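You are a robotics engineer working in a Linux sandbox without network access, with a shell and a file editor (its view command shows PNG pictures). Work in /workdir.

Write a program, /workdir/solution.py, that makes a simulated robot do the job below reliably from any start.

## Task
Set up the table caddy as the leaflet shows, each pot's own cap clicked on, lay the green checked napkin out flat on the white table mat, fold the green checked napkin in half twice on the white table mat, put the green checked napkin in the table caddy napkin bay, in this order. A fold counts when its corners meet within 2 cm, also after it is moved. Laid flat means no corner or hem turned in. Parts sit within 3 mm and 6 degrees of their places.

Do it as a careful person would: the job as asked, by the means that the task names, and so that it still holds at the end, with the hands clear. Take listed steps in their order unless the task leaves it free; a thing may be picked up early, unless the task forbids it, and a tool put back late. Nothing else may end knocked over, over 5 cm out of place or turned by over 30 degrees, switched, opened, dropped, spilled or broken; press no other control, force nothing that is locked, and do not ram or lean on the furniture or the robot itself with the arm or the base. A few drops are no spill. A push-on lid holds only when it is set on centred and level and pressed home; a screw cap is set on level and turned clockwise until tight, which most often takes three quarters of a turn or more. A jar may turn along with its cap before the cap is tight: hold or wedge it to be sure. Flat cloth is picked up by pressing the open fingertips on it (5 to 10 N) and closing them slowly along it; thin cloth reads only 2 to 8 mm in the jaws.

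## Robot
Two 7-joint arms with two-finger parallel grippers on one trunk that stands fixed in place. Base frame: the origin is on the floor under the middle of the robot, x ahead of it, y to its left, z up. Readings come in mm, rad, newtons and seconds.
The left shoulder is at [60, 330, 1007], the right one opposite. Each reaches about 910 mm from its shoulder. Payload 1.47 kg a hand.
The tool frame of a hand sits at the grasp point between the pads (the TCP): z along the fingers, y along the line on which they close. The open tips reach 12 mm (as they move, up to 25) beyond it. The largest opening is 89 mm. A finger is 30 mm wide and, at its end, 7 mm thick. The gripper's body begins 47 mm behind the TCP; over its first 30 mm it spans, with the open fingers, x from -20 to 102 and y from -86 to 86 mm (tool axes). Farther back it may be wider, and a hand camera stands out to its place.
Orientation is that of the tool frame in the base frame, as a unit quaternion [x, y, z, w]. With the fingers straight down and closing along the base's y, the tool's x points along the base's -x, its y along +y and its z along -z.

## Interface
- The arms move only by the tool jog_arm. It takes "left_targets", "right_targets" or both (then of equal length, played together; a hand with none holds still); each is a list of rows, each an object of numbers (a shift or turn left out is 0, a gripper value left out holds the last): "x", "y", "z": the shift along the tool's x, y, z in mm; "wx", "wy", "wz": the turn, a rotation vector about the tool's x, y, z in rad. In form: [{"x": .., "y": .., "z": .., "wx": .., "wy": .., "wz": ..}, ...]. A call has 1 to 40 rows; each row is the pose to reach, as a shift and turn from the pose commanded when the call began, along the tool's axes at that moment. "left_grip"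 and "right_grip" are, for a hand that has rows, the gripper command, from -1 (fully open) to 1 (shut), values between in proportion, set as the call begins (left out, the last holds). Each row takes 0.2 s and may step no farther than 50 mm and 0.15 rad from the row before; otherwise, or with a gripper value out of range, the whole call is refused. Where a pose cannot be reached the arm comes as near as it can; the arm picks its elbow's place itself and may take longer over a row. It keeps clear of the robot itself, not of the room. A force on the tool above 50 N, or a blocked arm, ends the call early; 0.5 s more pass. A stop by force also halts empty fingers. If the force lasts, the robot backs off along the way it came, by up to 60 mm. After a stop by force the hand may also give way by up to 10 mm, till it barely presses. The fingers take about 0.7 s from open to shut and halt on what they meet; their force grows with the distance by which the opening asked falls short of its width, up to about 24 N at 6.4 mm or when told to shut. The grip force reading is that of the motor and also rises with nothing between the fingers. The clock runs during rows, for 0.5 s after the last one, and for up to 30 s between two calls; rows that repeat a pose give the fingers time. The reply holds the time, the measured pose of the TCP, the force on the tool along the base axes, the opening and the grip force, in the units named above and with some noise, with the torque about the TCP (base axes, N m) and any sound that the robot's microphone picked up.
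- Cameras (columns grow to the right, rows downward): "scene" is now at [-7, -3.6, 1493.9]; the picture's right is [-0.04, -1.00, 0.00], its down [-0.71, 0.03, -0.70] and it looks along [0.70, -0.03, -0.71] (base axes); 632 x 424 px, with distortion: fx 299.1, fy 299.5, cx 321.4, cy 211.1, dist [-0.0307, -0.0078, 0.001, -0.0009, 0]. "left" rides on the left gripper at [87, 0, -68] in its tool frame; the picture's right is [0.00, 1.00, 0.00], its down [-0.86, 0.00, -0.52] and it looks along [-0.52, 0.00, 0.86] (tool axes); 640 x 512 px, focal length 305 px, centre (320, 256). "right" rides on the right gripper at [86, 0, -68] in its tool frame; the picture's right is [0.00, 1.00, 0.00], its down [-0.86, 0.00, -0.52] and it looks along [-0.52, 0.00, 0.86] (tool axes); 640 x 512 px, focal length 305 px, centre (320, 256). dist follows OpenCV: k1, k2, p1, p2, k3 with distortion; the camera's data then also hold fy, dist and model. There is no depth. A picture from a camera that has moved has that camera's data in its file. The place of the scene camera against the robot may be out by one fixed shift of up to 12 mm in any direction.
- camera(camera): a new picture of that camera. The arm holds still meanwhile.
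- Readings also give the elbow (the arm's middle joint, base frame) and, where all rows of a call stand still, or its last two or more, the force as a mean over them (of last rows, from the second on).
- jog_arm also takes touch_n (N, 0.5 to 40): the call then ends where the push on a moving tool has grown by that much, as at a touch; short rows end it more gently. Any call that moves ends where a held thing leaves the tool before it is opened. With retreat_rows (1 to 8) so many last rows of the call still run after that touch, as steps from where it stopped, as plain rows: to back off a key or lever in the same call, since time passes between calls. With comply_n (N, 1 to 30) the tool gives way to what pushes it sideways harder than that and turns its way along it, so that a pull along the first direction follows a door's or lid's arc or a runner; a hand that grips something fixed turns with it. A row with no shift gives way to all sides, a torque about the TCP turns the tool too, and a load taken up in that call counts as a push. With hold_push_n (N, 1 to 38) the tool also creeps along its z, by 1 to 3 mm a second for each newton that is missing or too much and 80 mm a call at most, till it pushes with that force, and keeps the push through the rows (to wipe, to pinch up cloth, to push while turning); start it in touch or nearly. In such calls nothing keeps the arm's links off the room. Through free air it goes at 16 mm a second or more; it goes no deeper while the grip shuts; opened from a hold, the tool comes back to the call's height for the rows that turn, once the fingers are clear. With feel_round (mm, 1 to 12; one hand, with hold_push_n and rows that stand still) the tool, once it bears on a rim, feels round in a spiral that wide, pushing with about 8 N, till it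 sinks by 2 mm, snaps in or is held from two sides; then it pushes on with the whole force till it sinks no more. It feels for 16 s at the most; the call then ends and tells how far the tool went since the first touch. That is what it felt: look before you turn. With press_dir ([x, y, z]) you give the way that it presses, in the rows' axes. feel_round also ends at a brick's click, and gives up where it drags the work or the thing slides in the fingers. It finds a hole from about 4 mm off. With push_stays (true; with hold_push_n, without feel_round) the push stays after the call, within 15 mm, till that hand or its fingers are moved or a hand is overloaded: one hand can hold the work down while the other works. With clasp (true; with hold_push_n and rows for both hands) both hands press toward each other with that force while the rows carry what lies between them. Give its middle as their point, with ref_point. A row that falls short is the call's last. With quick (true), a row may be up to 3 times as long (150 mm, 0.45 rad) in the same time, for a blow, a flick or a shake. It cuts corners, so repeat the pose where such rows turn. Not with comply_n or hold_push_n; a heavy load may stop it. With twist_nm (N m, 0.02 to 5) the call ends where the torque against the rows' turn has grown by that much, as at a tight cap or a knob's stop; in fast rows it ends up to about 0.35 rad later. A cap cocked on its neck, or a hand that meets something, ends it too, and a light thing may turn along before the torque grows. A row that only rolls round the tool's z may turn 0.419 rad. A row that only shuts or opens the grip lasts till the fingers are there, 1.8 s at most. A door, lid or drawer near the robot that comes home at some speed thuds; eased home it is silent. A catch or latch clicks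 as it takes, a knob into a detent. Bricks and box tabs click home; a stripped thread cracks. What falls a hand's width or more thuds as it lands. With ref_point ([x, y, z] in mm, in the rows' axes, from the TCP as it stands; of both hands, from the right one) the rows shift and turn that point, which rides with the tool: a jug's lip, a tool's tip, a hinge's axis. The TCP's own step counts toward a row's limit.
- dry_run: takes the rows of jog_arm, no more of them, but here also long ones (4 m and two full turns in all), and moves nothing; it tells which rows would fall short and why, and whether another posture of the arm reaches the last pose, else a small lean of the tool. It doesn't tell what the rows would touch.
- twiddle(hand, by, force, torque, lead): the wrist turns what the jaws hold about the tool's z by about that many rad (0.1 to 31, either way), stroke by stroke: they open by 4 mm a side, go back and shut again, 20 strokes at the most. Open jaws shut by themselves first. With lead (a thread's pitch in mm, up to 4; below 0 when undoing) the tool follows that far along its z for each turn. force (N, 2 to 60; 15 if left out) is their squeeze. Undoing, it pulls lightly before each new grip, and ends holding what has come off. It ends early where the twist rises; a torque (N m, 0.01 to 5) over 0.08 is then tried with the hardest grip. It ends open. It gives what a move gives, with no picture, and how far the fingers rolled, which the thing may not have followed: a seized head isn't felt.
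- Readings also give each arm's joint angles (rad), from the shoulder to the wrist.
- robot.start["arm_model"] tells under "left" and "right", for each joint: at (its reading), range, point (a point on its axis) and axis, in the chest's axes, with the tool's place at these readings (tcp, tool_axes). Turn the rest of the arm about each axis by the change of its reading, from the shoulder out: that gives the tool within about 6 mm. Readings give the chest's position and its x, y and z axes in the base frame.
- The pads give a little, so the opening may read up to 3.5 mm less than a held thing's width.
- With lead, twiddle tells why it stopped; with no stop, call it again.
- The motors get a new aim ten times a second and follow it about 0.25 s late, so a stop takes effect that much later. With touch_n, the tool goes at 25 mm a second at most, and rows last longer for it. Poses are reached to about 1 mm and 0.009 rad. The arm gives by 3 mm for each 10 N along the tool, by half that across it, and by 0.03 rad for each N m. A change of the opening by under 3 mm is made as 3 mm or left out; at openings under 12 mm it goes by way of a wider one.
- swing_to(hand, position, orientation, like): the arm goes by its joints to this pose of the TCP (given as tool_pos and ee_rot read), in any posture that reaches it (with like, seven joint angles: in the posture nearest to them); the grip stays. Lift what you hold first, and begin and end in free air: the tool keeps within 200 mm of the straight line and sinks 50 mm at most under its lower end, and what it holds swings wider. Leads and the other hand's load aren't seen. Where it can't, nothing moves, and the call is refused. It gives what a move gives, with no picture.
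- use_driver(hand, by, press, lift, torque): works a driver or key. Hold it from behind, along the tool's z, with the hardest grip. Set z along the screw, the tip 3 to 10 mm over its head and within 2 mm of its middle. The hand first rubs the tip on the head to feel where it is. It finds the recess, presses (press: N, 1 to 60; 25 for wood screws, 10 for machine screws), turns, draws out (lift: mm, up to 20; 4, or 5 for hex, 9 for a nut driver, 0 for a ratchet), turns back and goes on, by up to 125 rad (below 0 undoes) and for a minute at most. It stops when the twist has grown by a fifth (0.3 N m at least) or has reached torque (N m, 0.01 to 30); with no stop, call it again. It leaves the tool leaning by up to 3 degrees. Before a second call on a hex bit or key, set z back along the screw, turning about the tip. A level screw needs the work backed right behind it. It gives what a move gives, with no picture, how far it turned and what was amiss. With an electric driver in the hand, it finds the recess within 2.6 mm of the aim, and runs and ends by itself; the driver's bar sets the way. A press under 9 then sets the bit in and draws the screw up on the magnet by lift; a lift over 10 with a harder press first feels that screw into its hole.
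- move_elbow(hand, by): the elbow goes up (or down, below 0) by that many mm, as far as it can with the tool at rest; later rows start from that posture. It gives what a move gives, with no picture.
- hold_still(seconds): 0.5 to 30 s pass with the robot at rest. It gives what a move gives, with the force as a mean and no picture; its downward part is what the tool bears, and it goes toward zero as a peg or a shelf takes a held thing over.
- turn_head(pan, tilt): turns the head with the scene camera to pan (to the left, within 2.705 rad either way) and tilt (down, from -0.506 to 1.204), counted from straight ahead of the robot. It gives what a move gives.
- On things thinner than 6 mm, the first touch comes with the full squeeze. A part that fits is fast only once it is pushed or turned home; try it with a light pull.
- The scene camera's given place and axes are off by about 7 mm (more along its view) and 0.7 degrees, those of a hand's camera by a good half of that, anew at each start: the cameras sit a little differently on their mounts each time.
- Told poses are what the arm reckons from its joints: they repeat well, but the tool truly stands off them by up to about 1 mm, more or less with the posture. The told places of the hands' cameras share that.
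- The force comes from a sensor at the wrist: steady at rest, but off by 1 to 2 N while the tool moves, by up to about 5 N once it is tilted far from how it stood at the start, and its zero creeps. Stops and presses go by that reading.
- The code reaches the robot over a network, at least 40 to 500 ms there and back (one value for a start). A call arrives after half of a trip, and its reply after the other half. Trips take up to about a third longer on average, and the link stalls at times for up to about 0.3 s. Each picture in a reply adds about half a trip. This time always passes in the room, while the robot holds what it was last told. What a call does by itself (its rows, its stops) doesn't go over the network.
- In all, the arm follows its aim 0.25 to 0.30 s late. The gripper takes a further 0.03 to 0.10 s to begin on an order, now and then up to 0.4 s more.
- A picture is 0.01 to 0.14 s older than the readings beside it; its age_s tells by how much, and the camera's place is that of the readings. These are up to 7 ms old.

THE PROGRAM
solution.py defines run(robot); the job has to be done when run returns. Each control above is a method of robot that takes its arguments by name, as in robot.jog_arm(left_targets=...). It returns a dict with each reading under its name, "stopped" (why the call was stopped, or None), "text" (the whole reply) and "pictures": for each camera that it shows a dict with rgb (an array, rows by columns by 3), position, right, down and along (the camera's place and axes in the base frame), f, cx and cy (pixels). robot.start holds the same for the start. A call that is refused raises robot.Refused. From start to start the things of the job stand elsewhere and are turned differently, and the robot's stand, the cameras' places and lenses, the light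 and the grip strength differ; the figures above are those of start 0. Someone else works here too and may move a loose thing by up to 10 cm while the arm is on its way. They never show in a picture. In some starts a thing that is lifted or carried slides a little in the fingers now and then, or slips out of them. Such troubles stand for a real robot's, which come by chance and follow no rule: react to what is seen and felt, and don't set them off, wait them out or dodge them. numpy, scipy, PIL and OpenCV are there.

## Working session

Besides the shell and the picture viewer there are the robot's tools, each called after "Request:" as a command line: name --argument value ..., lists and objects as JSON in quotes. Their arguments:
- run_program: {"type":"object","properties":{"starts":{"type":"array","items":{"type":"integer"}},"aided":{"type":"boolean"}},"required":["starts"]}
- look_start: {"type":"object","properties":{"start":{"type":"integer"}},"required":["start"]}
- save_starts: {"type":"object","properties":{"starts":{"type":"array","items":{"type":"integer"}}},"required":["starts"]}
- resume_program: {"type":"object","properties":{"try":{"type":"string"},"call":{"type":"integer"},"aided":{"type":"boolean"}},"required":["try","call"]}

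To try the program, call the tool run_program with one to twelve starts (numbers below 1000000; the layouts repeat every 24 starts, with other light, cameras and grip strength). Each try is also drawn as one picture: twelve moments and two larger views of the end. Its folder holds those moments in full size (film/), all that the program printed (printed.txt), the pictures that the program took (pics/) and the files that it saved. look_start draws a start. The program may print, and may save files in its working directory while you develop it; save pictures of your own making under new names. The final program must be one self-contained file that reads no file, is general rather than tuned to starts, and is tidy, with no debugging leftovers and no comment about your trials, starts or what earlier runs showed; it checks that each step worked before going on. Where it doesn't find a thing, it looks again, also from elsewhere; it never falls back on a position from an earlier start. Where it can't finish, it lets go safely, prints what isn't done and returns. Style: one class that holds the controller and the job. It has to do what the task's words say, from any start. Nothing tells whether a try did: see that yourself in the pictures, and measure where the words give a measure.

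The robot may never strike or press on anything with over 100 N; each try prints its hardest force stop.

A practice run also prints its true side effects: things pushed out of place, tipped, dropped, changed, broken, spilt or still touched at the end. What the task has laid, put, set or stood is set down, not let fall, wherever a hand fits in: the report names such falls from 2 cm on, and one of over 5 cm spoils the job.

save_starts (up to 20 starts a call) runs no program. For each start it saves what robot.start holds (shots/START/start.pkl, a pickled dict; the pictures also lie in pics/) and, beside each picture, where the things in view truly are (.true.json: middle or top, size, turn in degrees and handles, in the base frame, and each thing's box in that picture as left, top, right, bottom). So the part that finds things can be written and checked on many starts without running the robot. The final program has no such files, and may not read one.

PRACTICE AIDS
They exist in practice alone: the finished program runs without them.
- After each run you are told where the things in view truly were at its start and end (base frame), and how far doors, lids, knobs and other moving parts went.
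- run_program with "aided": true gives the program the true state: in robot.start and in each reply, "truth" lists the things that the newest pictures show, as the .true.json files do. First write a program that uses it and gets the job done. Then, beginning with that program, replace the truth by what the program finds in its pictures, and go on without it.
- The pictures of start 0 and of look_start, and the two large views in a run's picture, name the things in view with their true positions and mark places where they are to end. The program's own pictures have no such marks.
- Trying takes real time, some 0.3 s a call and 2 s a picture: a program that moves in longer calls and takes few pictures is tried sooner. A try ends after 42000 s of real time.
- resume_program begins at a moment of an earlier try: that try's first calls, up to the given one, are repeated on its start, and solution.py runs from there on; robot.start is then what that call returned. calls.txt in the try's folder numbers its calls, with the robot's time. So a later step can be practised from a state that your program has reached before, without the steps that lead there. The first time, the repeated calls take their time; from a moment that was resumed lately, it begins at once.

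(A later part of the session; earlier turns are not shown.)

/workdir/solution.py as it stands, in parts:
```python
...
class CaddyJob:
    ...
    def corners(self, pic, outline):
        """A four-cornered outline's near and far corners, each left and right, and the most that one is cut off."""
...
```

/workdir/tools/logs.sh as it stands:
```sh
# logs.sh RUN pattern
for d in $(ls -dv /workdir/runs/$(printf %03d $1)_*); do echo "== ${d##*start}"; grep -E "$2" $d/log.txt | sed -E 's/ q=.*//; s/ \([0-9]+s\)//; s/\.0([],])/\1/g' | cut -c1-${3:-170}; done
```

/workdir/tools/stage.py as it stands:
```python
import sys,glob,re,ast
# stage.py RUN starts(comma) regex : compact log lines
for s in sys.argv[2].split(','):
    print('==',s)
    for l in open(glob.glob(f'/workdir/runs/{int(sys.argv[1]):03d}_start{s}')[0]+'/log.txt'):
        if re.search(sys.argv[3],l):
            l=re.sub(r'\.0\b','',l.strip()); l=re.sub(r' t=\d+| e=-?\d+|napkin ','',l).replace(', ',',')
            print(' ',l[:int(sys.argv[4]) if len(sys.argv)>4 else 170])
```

View /workdir/view/a.png

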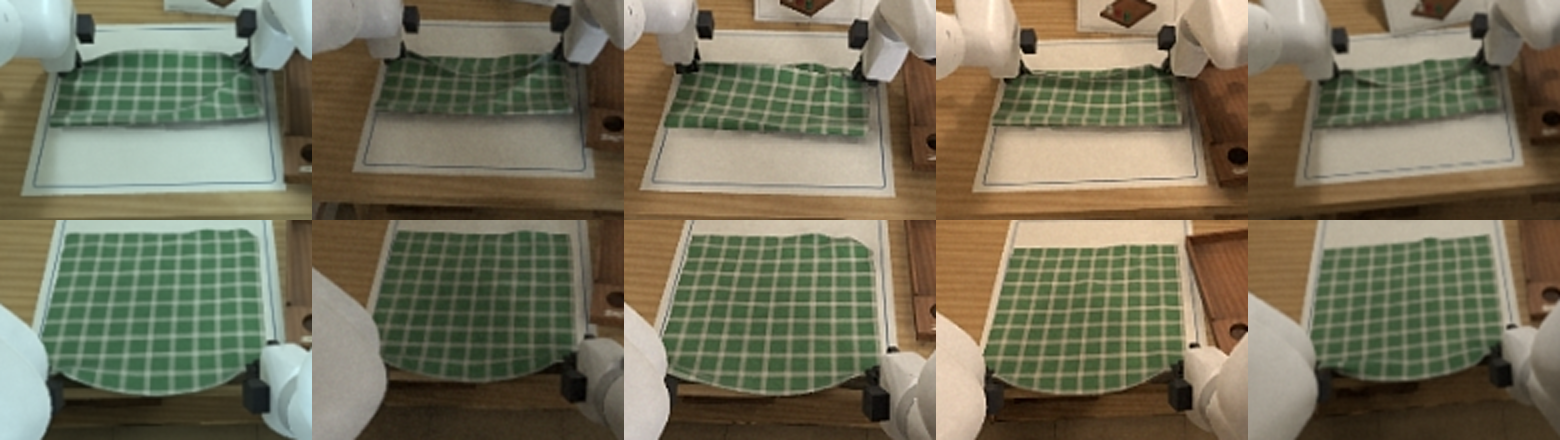

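```bash
cd /workdir && grep -n "survey(b, 'flat')" -A22 dev/e10.py | cut -c1-260; python3 tools/stage.py 18 0,1,4,5,6,7,8,9,10 'napkin fold1' | paste - - | cut -c1-130;  python3 tools/stage.py 23 24,26,28,29,32 'CORNERS|napkin (turned|fold2)' 100; python3 tools/multi.py 23 6 0.55 470,950,-130,340 turned fold2
```

```text
98:    pic, K = survey(b, 'flat')
99-    # fold 1
100-    nl, nr, fl, fr = order(K)
101-    ml, mr = (K[nl] + K[fl]) / 2, (K[nr] + K[fr]) / 2; u = unit(ml - mr)
102-    ridge(b, {'left': b.pinch_pose('left', ml - 20 * u, deg(u)), 'right': b.pinch_pose('right', mr + 20 * u, deg(u))}, 44, 7)
103-    l, r = b.at('left'), b.at('right'); d = np.linalg.norm(l[:2] - r[:2])
104-    pr = lambda x, z, lean=(0, 0): pair(x, z, 100, d, 90, 90, lean)
105-    ln = (30, 0)
106-    both([(U(l, 150), U(r, 150)), pr(800, 915), pr(790, 880), pr(680, 790, ln), pr(590, 750, ln)], step=28, span=625); b.show('laid1', 'left', 'right')
107-    both([pr(555, 775, ln), pr(550, 830, ln), pr(620, 900)], grip={'left': 30, 'right': 30}, wait=1, step=25)
108-    b.go({'left': [PARK]}, step=48)
109-    pic, K = survey(b, 'fold1', (620, 50))
110-    # fold 2
111-    for tr in range(3):
112-        o = np.argsort(K[:, 1]); r, l = K[o[:2]].mean(0), K[o[2:]].mean(0)
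113-        u = unit(l - r); v = np.array([u[1], -u[0]]); m = (l + r) / 2
114-        w, f = ((64, 10), (64, 17), (88, 10), (50, 18))[(k + 2 * tr + tr // 2) % 4]; serial = k >= 6
115-        print('TRY2', w, f, 'serial' if serial else 'together')
116-        b.go({'right': [P((560, -60), 900, 0, (25, 0))]}, step=48)
117-        land(b, {'left': b.pinch_pose('left', m - 22 * v, deg(v)), 'right': P(m - 132 * v, 741, deg(v), 28 * v)}, w, 2)
118-        press_shut(b, ['left', 'right'], w, f, serial)
119-        b.nudge({h: [0, 0, 25] for h in ('left', 'right')}, 2, {'left': 0, 'right': 0}); b.show('held', 'left', 'right')
120-        if b.last['left_grip_width'] > 2.9 and b.last['right_grip_width'] > 1.5 or tr == 2: break
== 0	  fold1 [[735,-68,741],[741,-71,741],[742,262,741],[740,264,741]] 0.49 756
== 1	  fold1 [[728,-71,741],[741,-72,744],[740,262,742],[740,259,741]] 0.49 757
== 4	  fold1 [[737,-68,741],[742,-69,742],[740,265,741],[741,263,741]] 0.49 755
== 5	  fold1 [[736,-69,741],[740,-71,742],[741,263,741],[740,264,741]] 0.49 756
== 6	  fold1 [[734,-69,741],[741,-71,743],[740,264,742],[740,264,741]] 0.49 756
== 7	  fold1 [[708,-90,742],[719,-37,745],[739,264,741],[741,240,741]] 0.52 757
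== 8	  fold1 [[736,-68,741],[741,-71,742],[740,262,742],[740,264,741]] 0.49 754
== 9	  fold1 [[737,-69,741],[740,-71,743],[740,265,741],[741,264,741]] 0.49 755
== 10	  fold1 [[738,-71,741],[740,-72,743],[740,264,741],[741,261,741]] 0.49 757
== 24
  CORNERS [[[502,281],[497,-62]],[[773,248],[767,-65]]] [[3,7],[2,7]]
  CORNERS [[[564,262],[566,-72]],[[897,255],[887,-80]]] [[4,2],[2,12]]
  CORNERS [[[501,252],[497,-79]],[[821,244],[821,-86]]] [[2,2],[1,10]]
  CORNERS [[[671,249],[660,-95]],[[845,246],[836,-79]]] [[2,3],[9,1]]
  turned [[538,-37,751],[553,-23,740],[872,-9,741],[860,-32,743]] 0.51 757
  CORNERS [[[523,124],[534,-38]],[[863,133],[873,-30]]] [[6,1],[1,10]]
  CORNERS [[[488,131],[488,-33]],[[827,125],[828,-40]]] [[1,3],[1,10]]
  fold2 [[858,-37,741],[829,-27,752],[854,-17,741],[845,-40,741]] 0.27 762
  CORNERS [[[692,138],[687,-30]],[[861,129],[874,-43]]] [[4,3],[3,19]]
  CORNERS [[[482,136],[486,-32]],[[655,129],[669,-43]]] [[3,2],[4,18]]
== 26
  CORNERS [[[502,280],[499,-62]],[[753,240],[783,-65]]] [[4,5],[1,3]]
  CORNERS [[[590,290],[555,-42]],[[890,191],[902,-71]]] [[3,4],[1,6]]
  CORNERS [[[497,257],[495,-83]],[[815,250],[817,-80]]] [[4,6],[4,3]]
  CORNERS [[[668,258],[667,-87]],[[817,253],[823,-79]]] [[0,2],[8,2]]
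  turned [[531,26,743],[530,-28,741],[855,-26,741],[853,20,743]] 0.47 757
  CORNERS [[[523,136],[529,-29]],[[862,132],[856,-24]]] [[2,3],[1,4]]
  CORNERS [[[482,134],[484,-31]],[[818,129],[817,-26]]] [[1,5],[2,5]]
  fold2 [[837,30,741],[836,-32,741],[816,-29,741],[816,19,743]] 0.26 760
  CORNERS [[[671,139],[669,-30]],[[845,129],[836,-33]]] [[4,2],[3,3]]
  CORNERS [[[479,136],[480,-28]],[[652,130],[650,-31]]] [[1,2],[2,4]]
== 28
  CORNERS [[[501,271],[497,-62]],[[749,259],[748,-69]]] [[4,5],[2,7]]
  CORNERS [[[588,263],[584,-70]],[[888,254],[891,-78]]] [[1,4],[2,10]]
  CORNERS [[[498,253],[497,-82]],[[782,248],[789,-84]]] [[4,6],[4,7]]
  CORNERS [[[627,254],[638,-91]],[[784,252],[801,-88]]] [[3,3],[1,14]]
  turned [[533,61,743],[551,16,741],[856,16,741],[857,28,774]] 0.46 774
  CORNERS [[[528,127],[528,-23]],[[867,129],[861,-18]]] [[1,8],[1,3]]
  CORNERS [[[486,125],[483,-24]],[[820,127],[820,-18]]] [[1,9],[2,3]]
  fold2 [[841,68,742],[825,19,746],[826,13,741],[830,66,742]] 0.25 760
  CORNERS [[[665,144],[672,-29]],[[843,135],[838,-21]]] [[5,2],[2,10]]
  CORNERS [[[484,140],[493,-27]],[[653,137],[653,-20]]] [[2,2],[2,10]]
== 29
  CORNERS [[[503,269],[499,-66]],[[728,231],[730,-70]]] [[4,6],[1,1]]
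  CORNERS [[[608,275],[594,-58]],[[903,254],[904,-67]]] [[3,3],[1,12]]
  CORNERS [[[499,256],[500,-89]],[[819,254],[807,-82]]] [[2,5],[3,15]]
  CORNERS [[[671,262],[645,-81]],[[817,250],[809,-70]]] [[3,3],[4,6]]
  turned [[527,-15,749],[559,-11,741],[859,-38,741],[846,-39,752]] 0.5 757
  CORNERS [[[525,135],[531,-32]],[[856,121],[855,-22]]] [[3,11],[2,1]]
  CORNERS [[[498,130],[492,-36]],[[820,114],[816,-35]]] [[2,11],[3,2]]
  fold2 [[840,-19,741],[799,-25,755],[821,-51,741],[809,-53,743]] 0.27 765
  CORNERS [[[668,125],[654,-49]],[[844,115],[823,-49]]] [[2,1],[2,0]]
  CORNERS [[[497,121],[484,-50]],[[668,117],[655,-49]]] [[2,2],[2,1]]
== 32
  CORNERS [[[502,269],[496,-60]],[[749,267],[739,-69]]] [[4,6],[1,1]]
  CORNERS [[[588,247],[598,-84]],[[892,252],[899,-79]]] [[2,2],[2,6]]
  CORNERS [[[498,252],[497,-78]],[[815,242],[814,-84]]] [[3,3],[2,6]]
  CORNERS [[[666,259],[650,-83]],[[815,247],[814,-73]]] [[3,1],[5,1]]
  turned [[530,22,744],[541,-24,750],[862,-22,741],[852,11,762]] 0.45 762
  CORNERS [[[528,123],[525,-31]],[[865,120],[864,-21]]] [[7,11],[2,5]]
  CORNERS [[[480,129],[486,-29]],[[819,135],[823,-7]]] [[3,9],[3,3]]
  fold2 [[828,50,772],[775,-5,749],[809,-13,741],[816,24,743]] 0.22 779
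  CORNERS [[[704,165],[675,8]],[[843,144],[817,-14]]] [[6,2],[1,10]]
  CORNERS [[[499,172],[477,10]],[[636,153],[614,-9]]] [[3,2],[6,11]]
```

View /workdir/view/a.png

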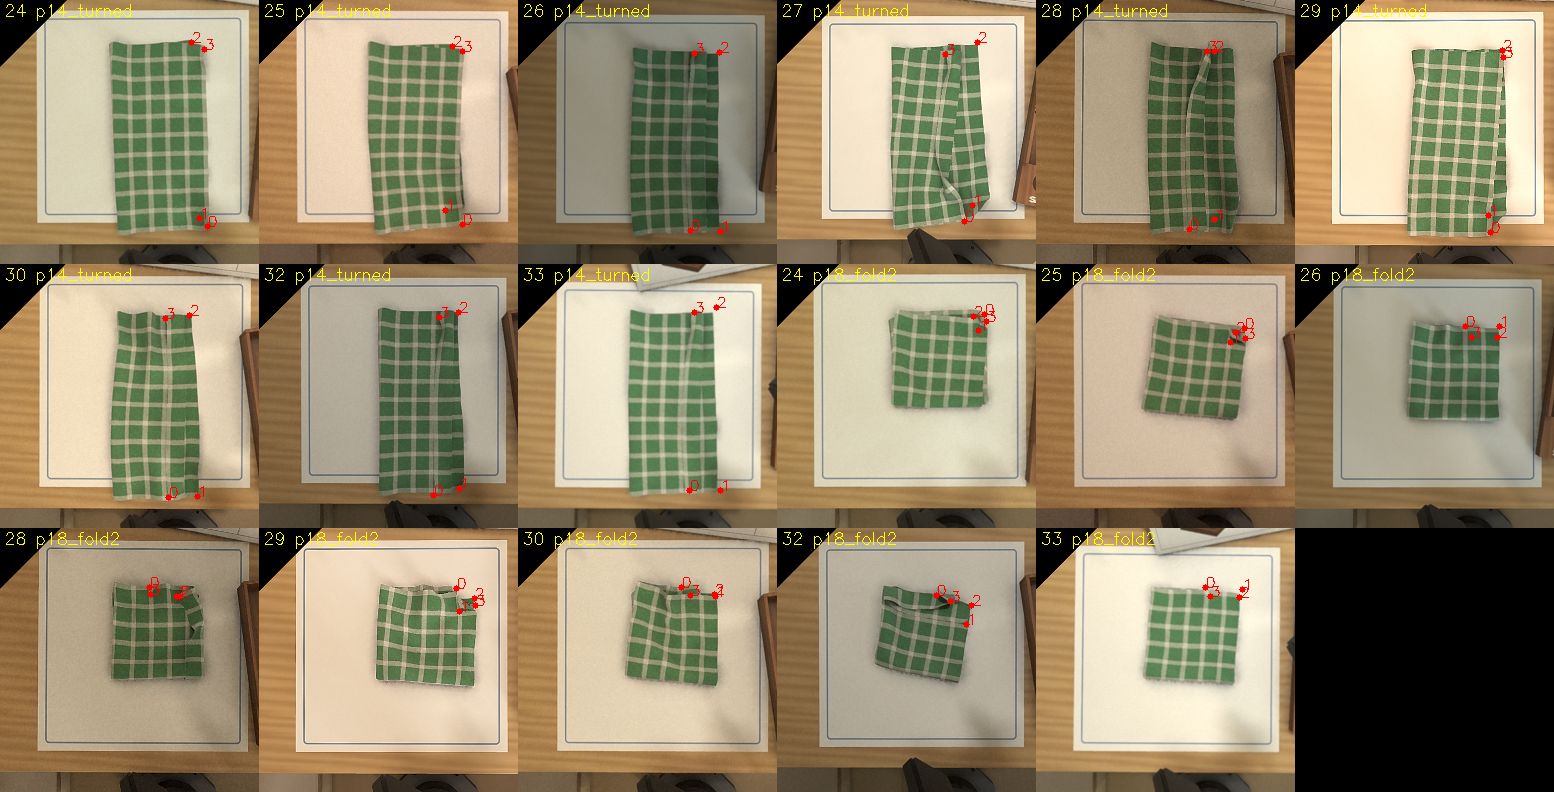

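```bash
cd /workdir && python3 tools/stage.py 23 33 '^#1(1[3-9]|2[0-9]|30)' 190; python3 tools/stage.py 23 25,28,29,30,32 'napkin (fold2|Sput|end)|put_in_bay r' 110 | grep -v '^  #1[0-9][0-9] move<put_in_bay r\[[0-9]*,[-0-9]*,9' ; bash tools/logs.sh 23 ' ! ' 200 | grep -v 'touch' | grep -v '^==' | sed -E 's/^#[0-9]+ t=[0-9]+ //; s/ [lr]\[.* ! / ! /' | sort | uniq -c | sort -rn | head; python3 tools/stage.py 23 31 'CORNERS|slid|napkin laid' 150;  python3 tools/multi.py 23 4 0.9 560,920,-400,-60 _end
```

```text
== 33
  #113 shift<rise r[523,57,819,-90,18,0] w=0 Fz=-0.1
  #114 move<look_down r[547,24,1007,45,5,10] w=88.8 Fz=0
  #116 swing<scoop r[488,62,860,-82,48,18] w=88.8 Fz=-0.3
  #117 move<scoop r[488,61,790,-83,49,18] w=51.6 Fz=0.2
  #118 move<scoop r[519,62,760,-83,48,18] w=51.6 Fz=0.1
  #119 shift<scoop r[506,62,747,-82,46,18] w=10.8 Fz=-6.9
  #120 move<put_in_bay r[622,60,943,-90,2,17] w=3.1 Fz=0.2
  #121 move<put_in_bay r[755,-309,766,1,-1,29] w=3.1 Fz=1.5
  #122 move<put_in_bay r[753,-329,879,1,1,28] w=30.4 Fz=0.2
  #123 move<look_down r[681,-257,1006,45,15,21] w=88.8 Fz=-0.3
== 25
  fold2 [[832,-39,741],[807,-14,761],[826,-22,741],[815,-40,743]] 0.26 765
  #121 move<put_in_bay r[744,-302,767,15,-4,24] w=3.2 Fz=1
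  Sput_in_bay [[798,-186,748],[811,-186,781],[739,-182,746],[803,-210,748]] 0.22 794
  #122 move<put_in_bay r[748,-322,879,16,-1,24] w=29.9 Fz=-0.1
  end [[799,-189,748],[814,-187,782],[740,-184,746],[803,-213,748]] 0.22 789
== 28
  fold2 [[841,68,742],[825,19,746],[826,13,741],[830,66,742]] 0.25 760
  #121 move<put_in_bay r[754,-275,766,11,-3,27] w=5.3 Fz=0.4
  Sput_in_bay [[743,-131,749],[843,-138,782],[785,-168,760],[745,-140,748]] 0.23 789
  #122 move<put_in_bay r[757,-294,879,12,0,26] w=30 Fz=-0.9
  end [[743,-131,749],[817,-138,780],[786,-168,760],[745,-140,748]] 0.24 780
== 29
  fold2 [[840,-19,741],[799,-25,755],[821,-51,741],[809,-53,743]] 0.27 765
  #122 move<put_in_bay r[767,-322,769,3,2,28] w=2.8 Fz=0.3
  Sput_in_bay [[843,-186,759],[843,-220,771],[857,-250,747],[869,-214,747]] 0.24 795
  #123 move<put_in_bay r[766,-340,880,3,4,27] w=29.6 Fz=-0.5
  end [[844,-189,758],[844,-223,771],[857,-254,747],[870,-218,747]] 0.24 791
== 30
  fold2 [[841,42,741],[825,-19,742],[830,-17,741],[828,27,743]] 0.25 769
  #121 move<put_in_bay r[735,-281,767,12,-6,26] w=2.7 Fz=1
  Sput_in_bay [[756,-138,747],[808,-144,760],[805,-162,747],[810,-184,790]] 0.23 798
  #122 move<put_in_bay r[739,-302,879,12,-3,25] w=30 Fz=-0.2
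  end [[757,-142,747],[809,-148,760],[806,-166,747],[812,-187,790]] 0.25 790
== 32
  fold2 [[828,50,772],[775,-5,749],[809,-13,741],[816,24,743]] 0.22 779
  #121 move<put_in_bay r[766,-287,766,12,1,26] w=2.8 Fz=0.5
  Sput_in_bay [[794,-146,747],[843,-165,747],[844,-205,747],[820,-185,748]] 0.23 808
  #122 move<put_in_bay r[772,-306,879,13,3,25] w=30 Fz=-0.7
  end [[794,-146,747],[843,-165,747],[844,-205,747],[820,-185,748]] 0.25 786
      1 shift<rise ! stopped in row 3 (right hand): the held thing left the tool; the commanded pose is now the m
      1 shift<rise ! stopped in row 3 (left hand): the held thing left the tool; the commanded pose is now the meas
== 31
  laid [[494,-30,694],[780,-40,747],[743,282,741],[501,291,692]] 0.83 758
  CORNERS [[[502,292],[504,-36]],[[749,268],[782,-46]]] [[4,4],[4,4]]
  self.slide({h: (corner - 25 * (ahead + SIDE[h] * across),goal + (0,SIDE[h] * half))
  File "solution.py",line 808,in slide
```

View /workdir/view/a.png

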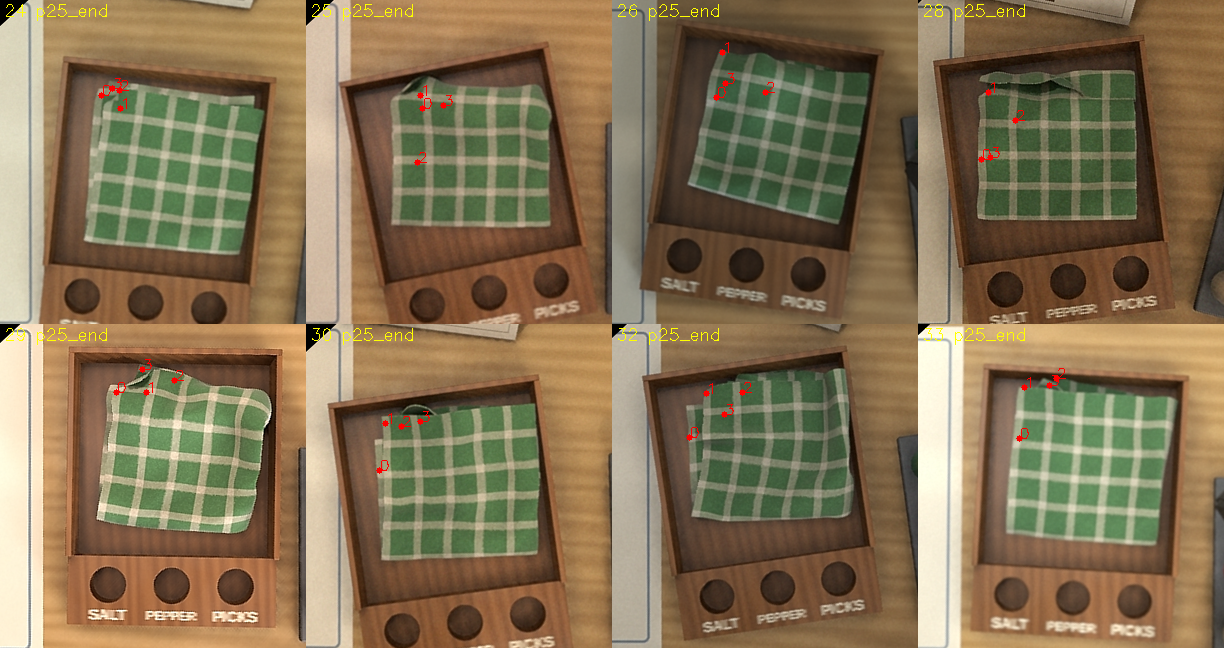

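```bash
cd /workdir
grep -n "def pinch_pose" -A9 dev/*.py | cut -c1-200 | head -12; grep -E "^(press|shut|held|laid1|laid|slid) " runs/018_start0/log.txt | sed -n 10,24p | sed -E 's/ q=.*el=/ el=/' | cut -c1-150; cat runs/020_start0/solution.py | sed -n '/^def run/,$p' | tail -32 | cut -c1-220; grep -n "L " runs/019_start*/log.txt | grep -E ':L ' | awk -F'[: ]' '{printf "%d ", $4}'; python3 tools/stage.py 23 24,25,26,28 'stretch' 130
```

```text
dev/core.py:104:    def pinch_pose(s, h, xy, yaw):
dev/core.py-105-        q = P(xy, 741, yaw)
dev/core.py-106-        for t in range(0, 50):
dev/core.py-107-            q[4:] = t * vec(yaw)
dev/core.py-108-            if wrist_span(h, q) < 612: break
dev/core.py-109-        else: q[4:] = 0
dev/core.py-110-        return q
dev/core.py-111-    def pinch(s, spec, w=50, plain=False, layers=1):
dev/core.py-112-        dip = {h: 15 * np.sin(np.radians(np.hypot(*q[4:]))) for h, q in spec.items()}
dev/core.py-113-        s.go({h: [q + [0, 0, 70, 0, 0, 0], q + [0, 0, dip[h] + 9 + 3 * layers, 0, 0, 0]] for h, q in spec.items()}, {h: w for h in spec}, step=48, span=640)
laid t=72.4 l [520, 251, 756, 90, 0, 0] F=[0.2, 0.1, -0.3] w=12.7 gf=23.6 el=[192.1, 284.0, 1270.0]
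laid t=72.4 r [521, -52, 755, 90, 0, 0] F=[-0.6, 0.3, -0.3] w=1.9 gf=23.6 el=[241.2, -272.1, 1235.9]
slid t=93.4 l [864, 241, 755, 20, 53, 18] F=[-0.1, 1.4, 5.6] w=0.0 gf=19.4 el=[310.9, 176.9, 1052.0]
slid t=93.4 r [864, -42, 753, 20, 52, 19] F=[-1.6, 0.5, 4.7] w=0.0 gf=18.9 el=[341.1, -237.0, 1035.9]
press t=108.5 l [720, 247, 741, 90, 0, 0] F=[-1.4, 0.5, 6.6] w=43.9 gf=0.5 el=[318.0, 270.1, 1142.0]
shut t=110.7 l [721, 247, 742, 90, 0, 0] F=[0.1, 0.3, 7.2] w=1.9 gf=23.6 el=[319.1, 270.0, 1140.9]
press t=113.9 r [724, -41, 745, 91, 0, 24] F=[-1.9, -0.8, 6.4] w=44.4 gf=1.0 el=[345.0, -309.0, 1088.9]
shut t=119.8 r [724, -41, 747, 91, 0, 24] F=[-1.1, -0.9, 7.0] w=2.4 gf=9.8 el=[345.0, -310.1, 1089.9]
held t=121.1 l [721, 247, 766, 90, 0, 0] F=[0.0, 0.1, -0.2] w=1.9 gf=23.9 el=[314.2, 271.0, 1151.1]
held t=121.1 r [722, -41, 766, 91, 0, 24] F=[-0.6, 0.3, 0.1] w=1.9 gf=9.3 el=[341.9, -310.9, 1101.0]
laid1 t=126.5 l [590, 244, 750, 90, 30, 0] F=[0.8, 1.2, -1.2] w=1.9 gf=24.0 el=[217.1, 266.1, 1251.9]
laid1 t=126.5 r [590, -44, 750, 90, 30, 0] F=[-0.6, 0.5, -0.1] w=1.9 gf=9.7 el=[224.1, -221.9, 1230.1]
shut t=155.6 l [723, 98, 743, 0, 4, 0] F=[0.1, 1.1, 9.8] w=4.8 gf=3.8 el=[314.0, 219.1, 1115.0]
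shut t=155.6 r [612, 101, 748, 0, 28, 0] F=[0.0, 1.1, 10.5] w=2.9 gf=11.7 el=[230.1, -148.1, 1171.0]
held t=157.3 l [720, 97, 759, 0, 3, 0] F=[0.3, 0.2, -0.2] w=2.9 gf=23.9 el=[310.9, 220.1, 1124.0]
    return job.pose_of(h, np.array(tip, float), turn)
def main(job):
    k = which(job.robot) % 8
    tilt, splay = ((45, 10), (45, 18), (45, 25), (55, 10), (55, 18), (55, 25), (50, 0), (62, 28))[k]
    log('TRY', tilt, splay)
    def go(tag, paths, **kw):
        try: job.move(paths, **kw)
        except RuntimeError as e: log('   FAIL', tag, str(e)[:150])
        log('  ', tag, *[f"{h[0]} q={np.round(job.state[h+'_joint angles'],2).tolist()} el={np.round(job.state[h+'_elbow']).astype(int).tolist()}".replace(', ', ',') for h in paths])
    job.swing(LEFT, pose((680, 390), 900, 0)); job.swing(RIGHT, pose((600, 0), 950, 0, (20, 10)))
    def fold(ys, tag):
        go(tag + ' ready', {h: [pose((540, y), 830, SIDE[h] * 90)] for h, y in ys.items()}, grip=48)
        go(tag + ' scoop', {h: [slanted(job, h, (x, y, z), tilt, splay) for x, z in ((490, 790), (478, 732), (512, 732), (512, 757))] for h, y in ys.items()}, span=None, step=30)
        if len(ys) < 2: return
        go(tag + ' arc', {h: [slanted(job, h, (665 - 153 * np.cos(t), y, 765 + 130 * np.sin(t)), tilt + (28 - tilt) * min(t / 1.9, 1), splay) for t in np.radians(np.arange(15, 181, 15))] for h, y in ys.items()}, span=Non
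        go(tag + ' off', {h: [slanted(job, h, (780, y, 860), 28, splay)] for h, y in ys.items()}, span=None)
        go('park', {LEFT: [pose((680, 390), 900, 0)]})
        go('view', {RIGHT: [pose((660, 70), 990, 30, 28 * toward(30))]})
    fold({LEFT: 240, RIGHT: -60}, 'f1')
    # turn
    a0, b0 = np.array([795., 232]), np.array([680., -52]); m0, m1 = (a0 + b0) / 2, np.array([695., 50]); paths = {LEFT: [], RIGHT: []}
    for t in np.linspace(0, 1, 7):
        hv = np.linalg.norm(a0 - m0) * toward(heading(a0 - m0) - 90 * t); m = m0 + (m1 - m0) * t + [0, 40 * np.sin(np.pi * t ** 0.7)]
        paths[LEFT].append(pose(m + hv, 790, 45 - 90 * t, 22 * toward(-15))); paths[RIGHT].append(pose(m - hv, 790, 90 - 90 * t, 22 * toward(40)))
    go('turn0', {h: [raised(W[0], 40), W[0]] for h, W in paths.items()}, grip=0, span=640)
    go('turn1', {h: W[1:4] for h, W in paths.items()}, span=640)
    go('turn2', {h: W[4:] for h, W in paths.items()}, span=640)
    go('away', {RIGHT: [pose((560, -80), 880, 0, 25 * toward(30))]})
    go('park', {LEFT: [pose((680, 390), 900, 0)]})
    go('view', {RIGHT: [pose((660, 70), 990, 30, 28 * toward(30))]})
    fold({LEFT: 50 + 66, RIGHT: 50 - 66}, 'f2')
    fold({RIGHT: 50}, 'tr')
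369 305 357 296 348 296 331 303 361 298 383 295 371 299 370 301 == 24
  #29 shift<stretch l[611,312,1050,30,-1,0] w=12.9 Fz=0 r[610,-31,1048,10,7,4] w=1.9 Fz=-0.1
  #40 shift<stretch l[700,264,1086,90,13,-2] w=12.9 Fz=-0.1 r[699,-44,1084,90,22,11] w=1.9 Fz=0.1
== 25
  #29 shift<stretch l[610,326,1049,30,-1,0] w=12.2 Fz=-0.1 r[610,-45,1049,10,7,5] w=2.2 Fz=-0.3
  #40 shift<stretch l[700,262,1085,90,13,-2] w=13 Fz=-0.4 r[699,-44,1085,90,22,11] w=2.2 Fz=-0.4
== 26
  #29 shift<stretch l[610,334,1050,30,-1,0] w=12.4 Fz=0.1 r[610,-56,1051,10,7,4] w=1.6 Fz=0.1
  #40 shift<stretch l[700,260,1085,90,13,-2] w=12.8 Fz=-0.2 r[699,-44,1087,90,22,11] w=2 Fz=-0.1
== 28
  #29 shift<stretch l[610,318,1050,30,-1,0] w=12.5 Fz=-0.2 r[612,-43,1050,10,7,4] w=2.3 Fz=0.1
  #40 shift<stretch l[699,267,1085,90,14,-2] w=12.9 Fz=0.7 r[701,-42,1087,90,22,11] w=2 Fz=-0.3
```

```bash
cd /workdir && ls -d runs/020_*; grep -A14 -E "f2 off" runs/020_start6/log.txt | tail -8 | cut -c1-200; grep -c FAIL runs/020_start6/log.txt; grep -E "FAIL|!" runs/020_start6/log.txt | cut -c1-220 | head
```

```text
runs/020_start0
runs/020_start1
runs/020_start2
runs/020_start3
runs/020_start4
runs/020_start5
runs/020_start6
runs/020_start7
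#19 t=60 move l[679,390,899,0,0,0] w=48.0 Fz=0.1
   park l q=[0.39,0.67,-0.7,1.38,0.43,1.25,-0.34] el=[270,281,1212]
#20 t=64 move r[660,69,991,30,24,14] w=48.4 Fz=-0.4
   view r q=[0.65,0.47,-0.07,1.47,0.0,0.72,0.07] el=[205,-224,1245]
#21 t=68 move r[541,51,831,-90,0,0] w=48.4 Fz=-0.1
   tr ready r q=[0.99,0.63,-0.41,1.55,0.27,1.02,2.08] el=[193,-165,1216]
#22 t=71 move r[512,49,757,-90,50,0] w=48.4 Fz=-1.1
   tr scoop r q=[1.9,1.05,-0.99,2.23,0.32,-0.1,2.6] el=[15,-62,1128]
0
#12 t=38 move r[555,78,803,0,15,13] w=0.0 Fz=-0.4 ! right hand out of reach, approached as far as the arm can: row 1 (row 1: the arm would meet the other arm; sho
```

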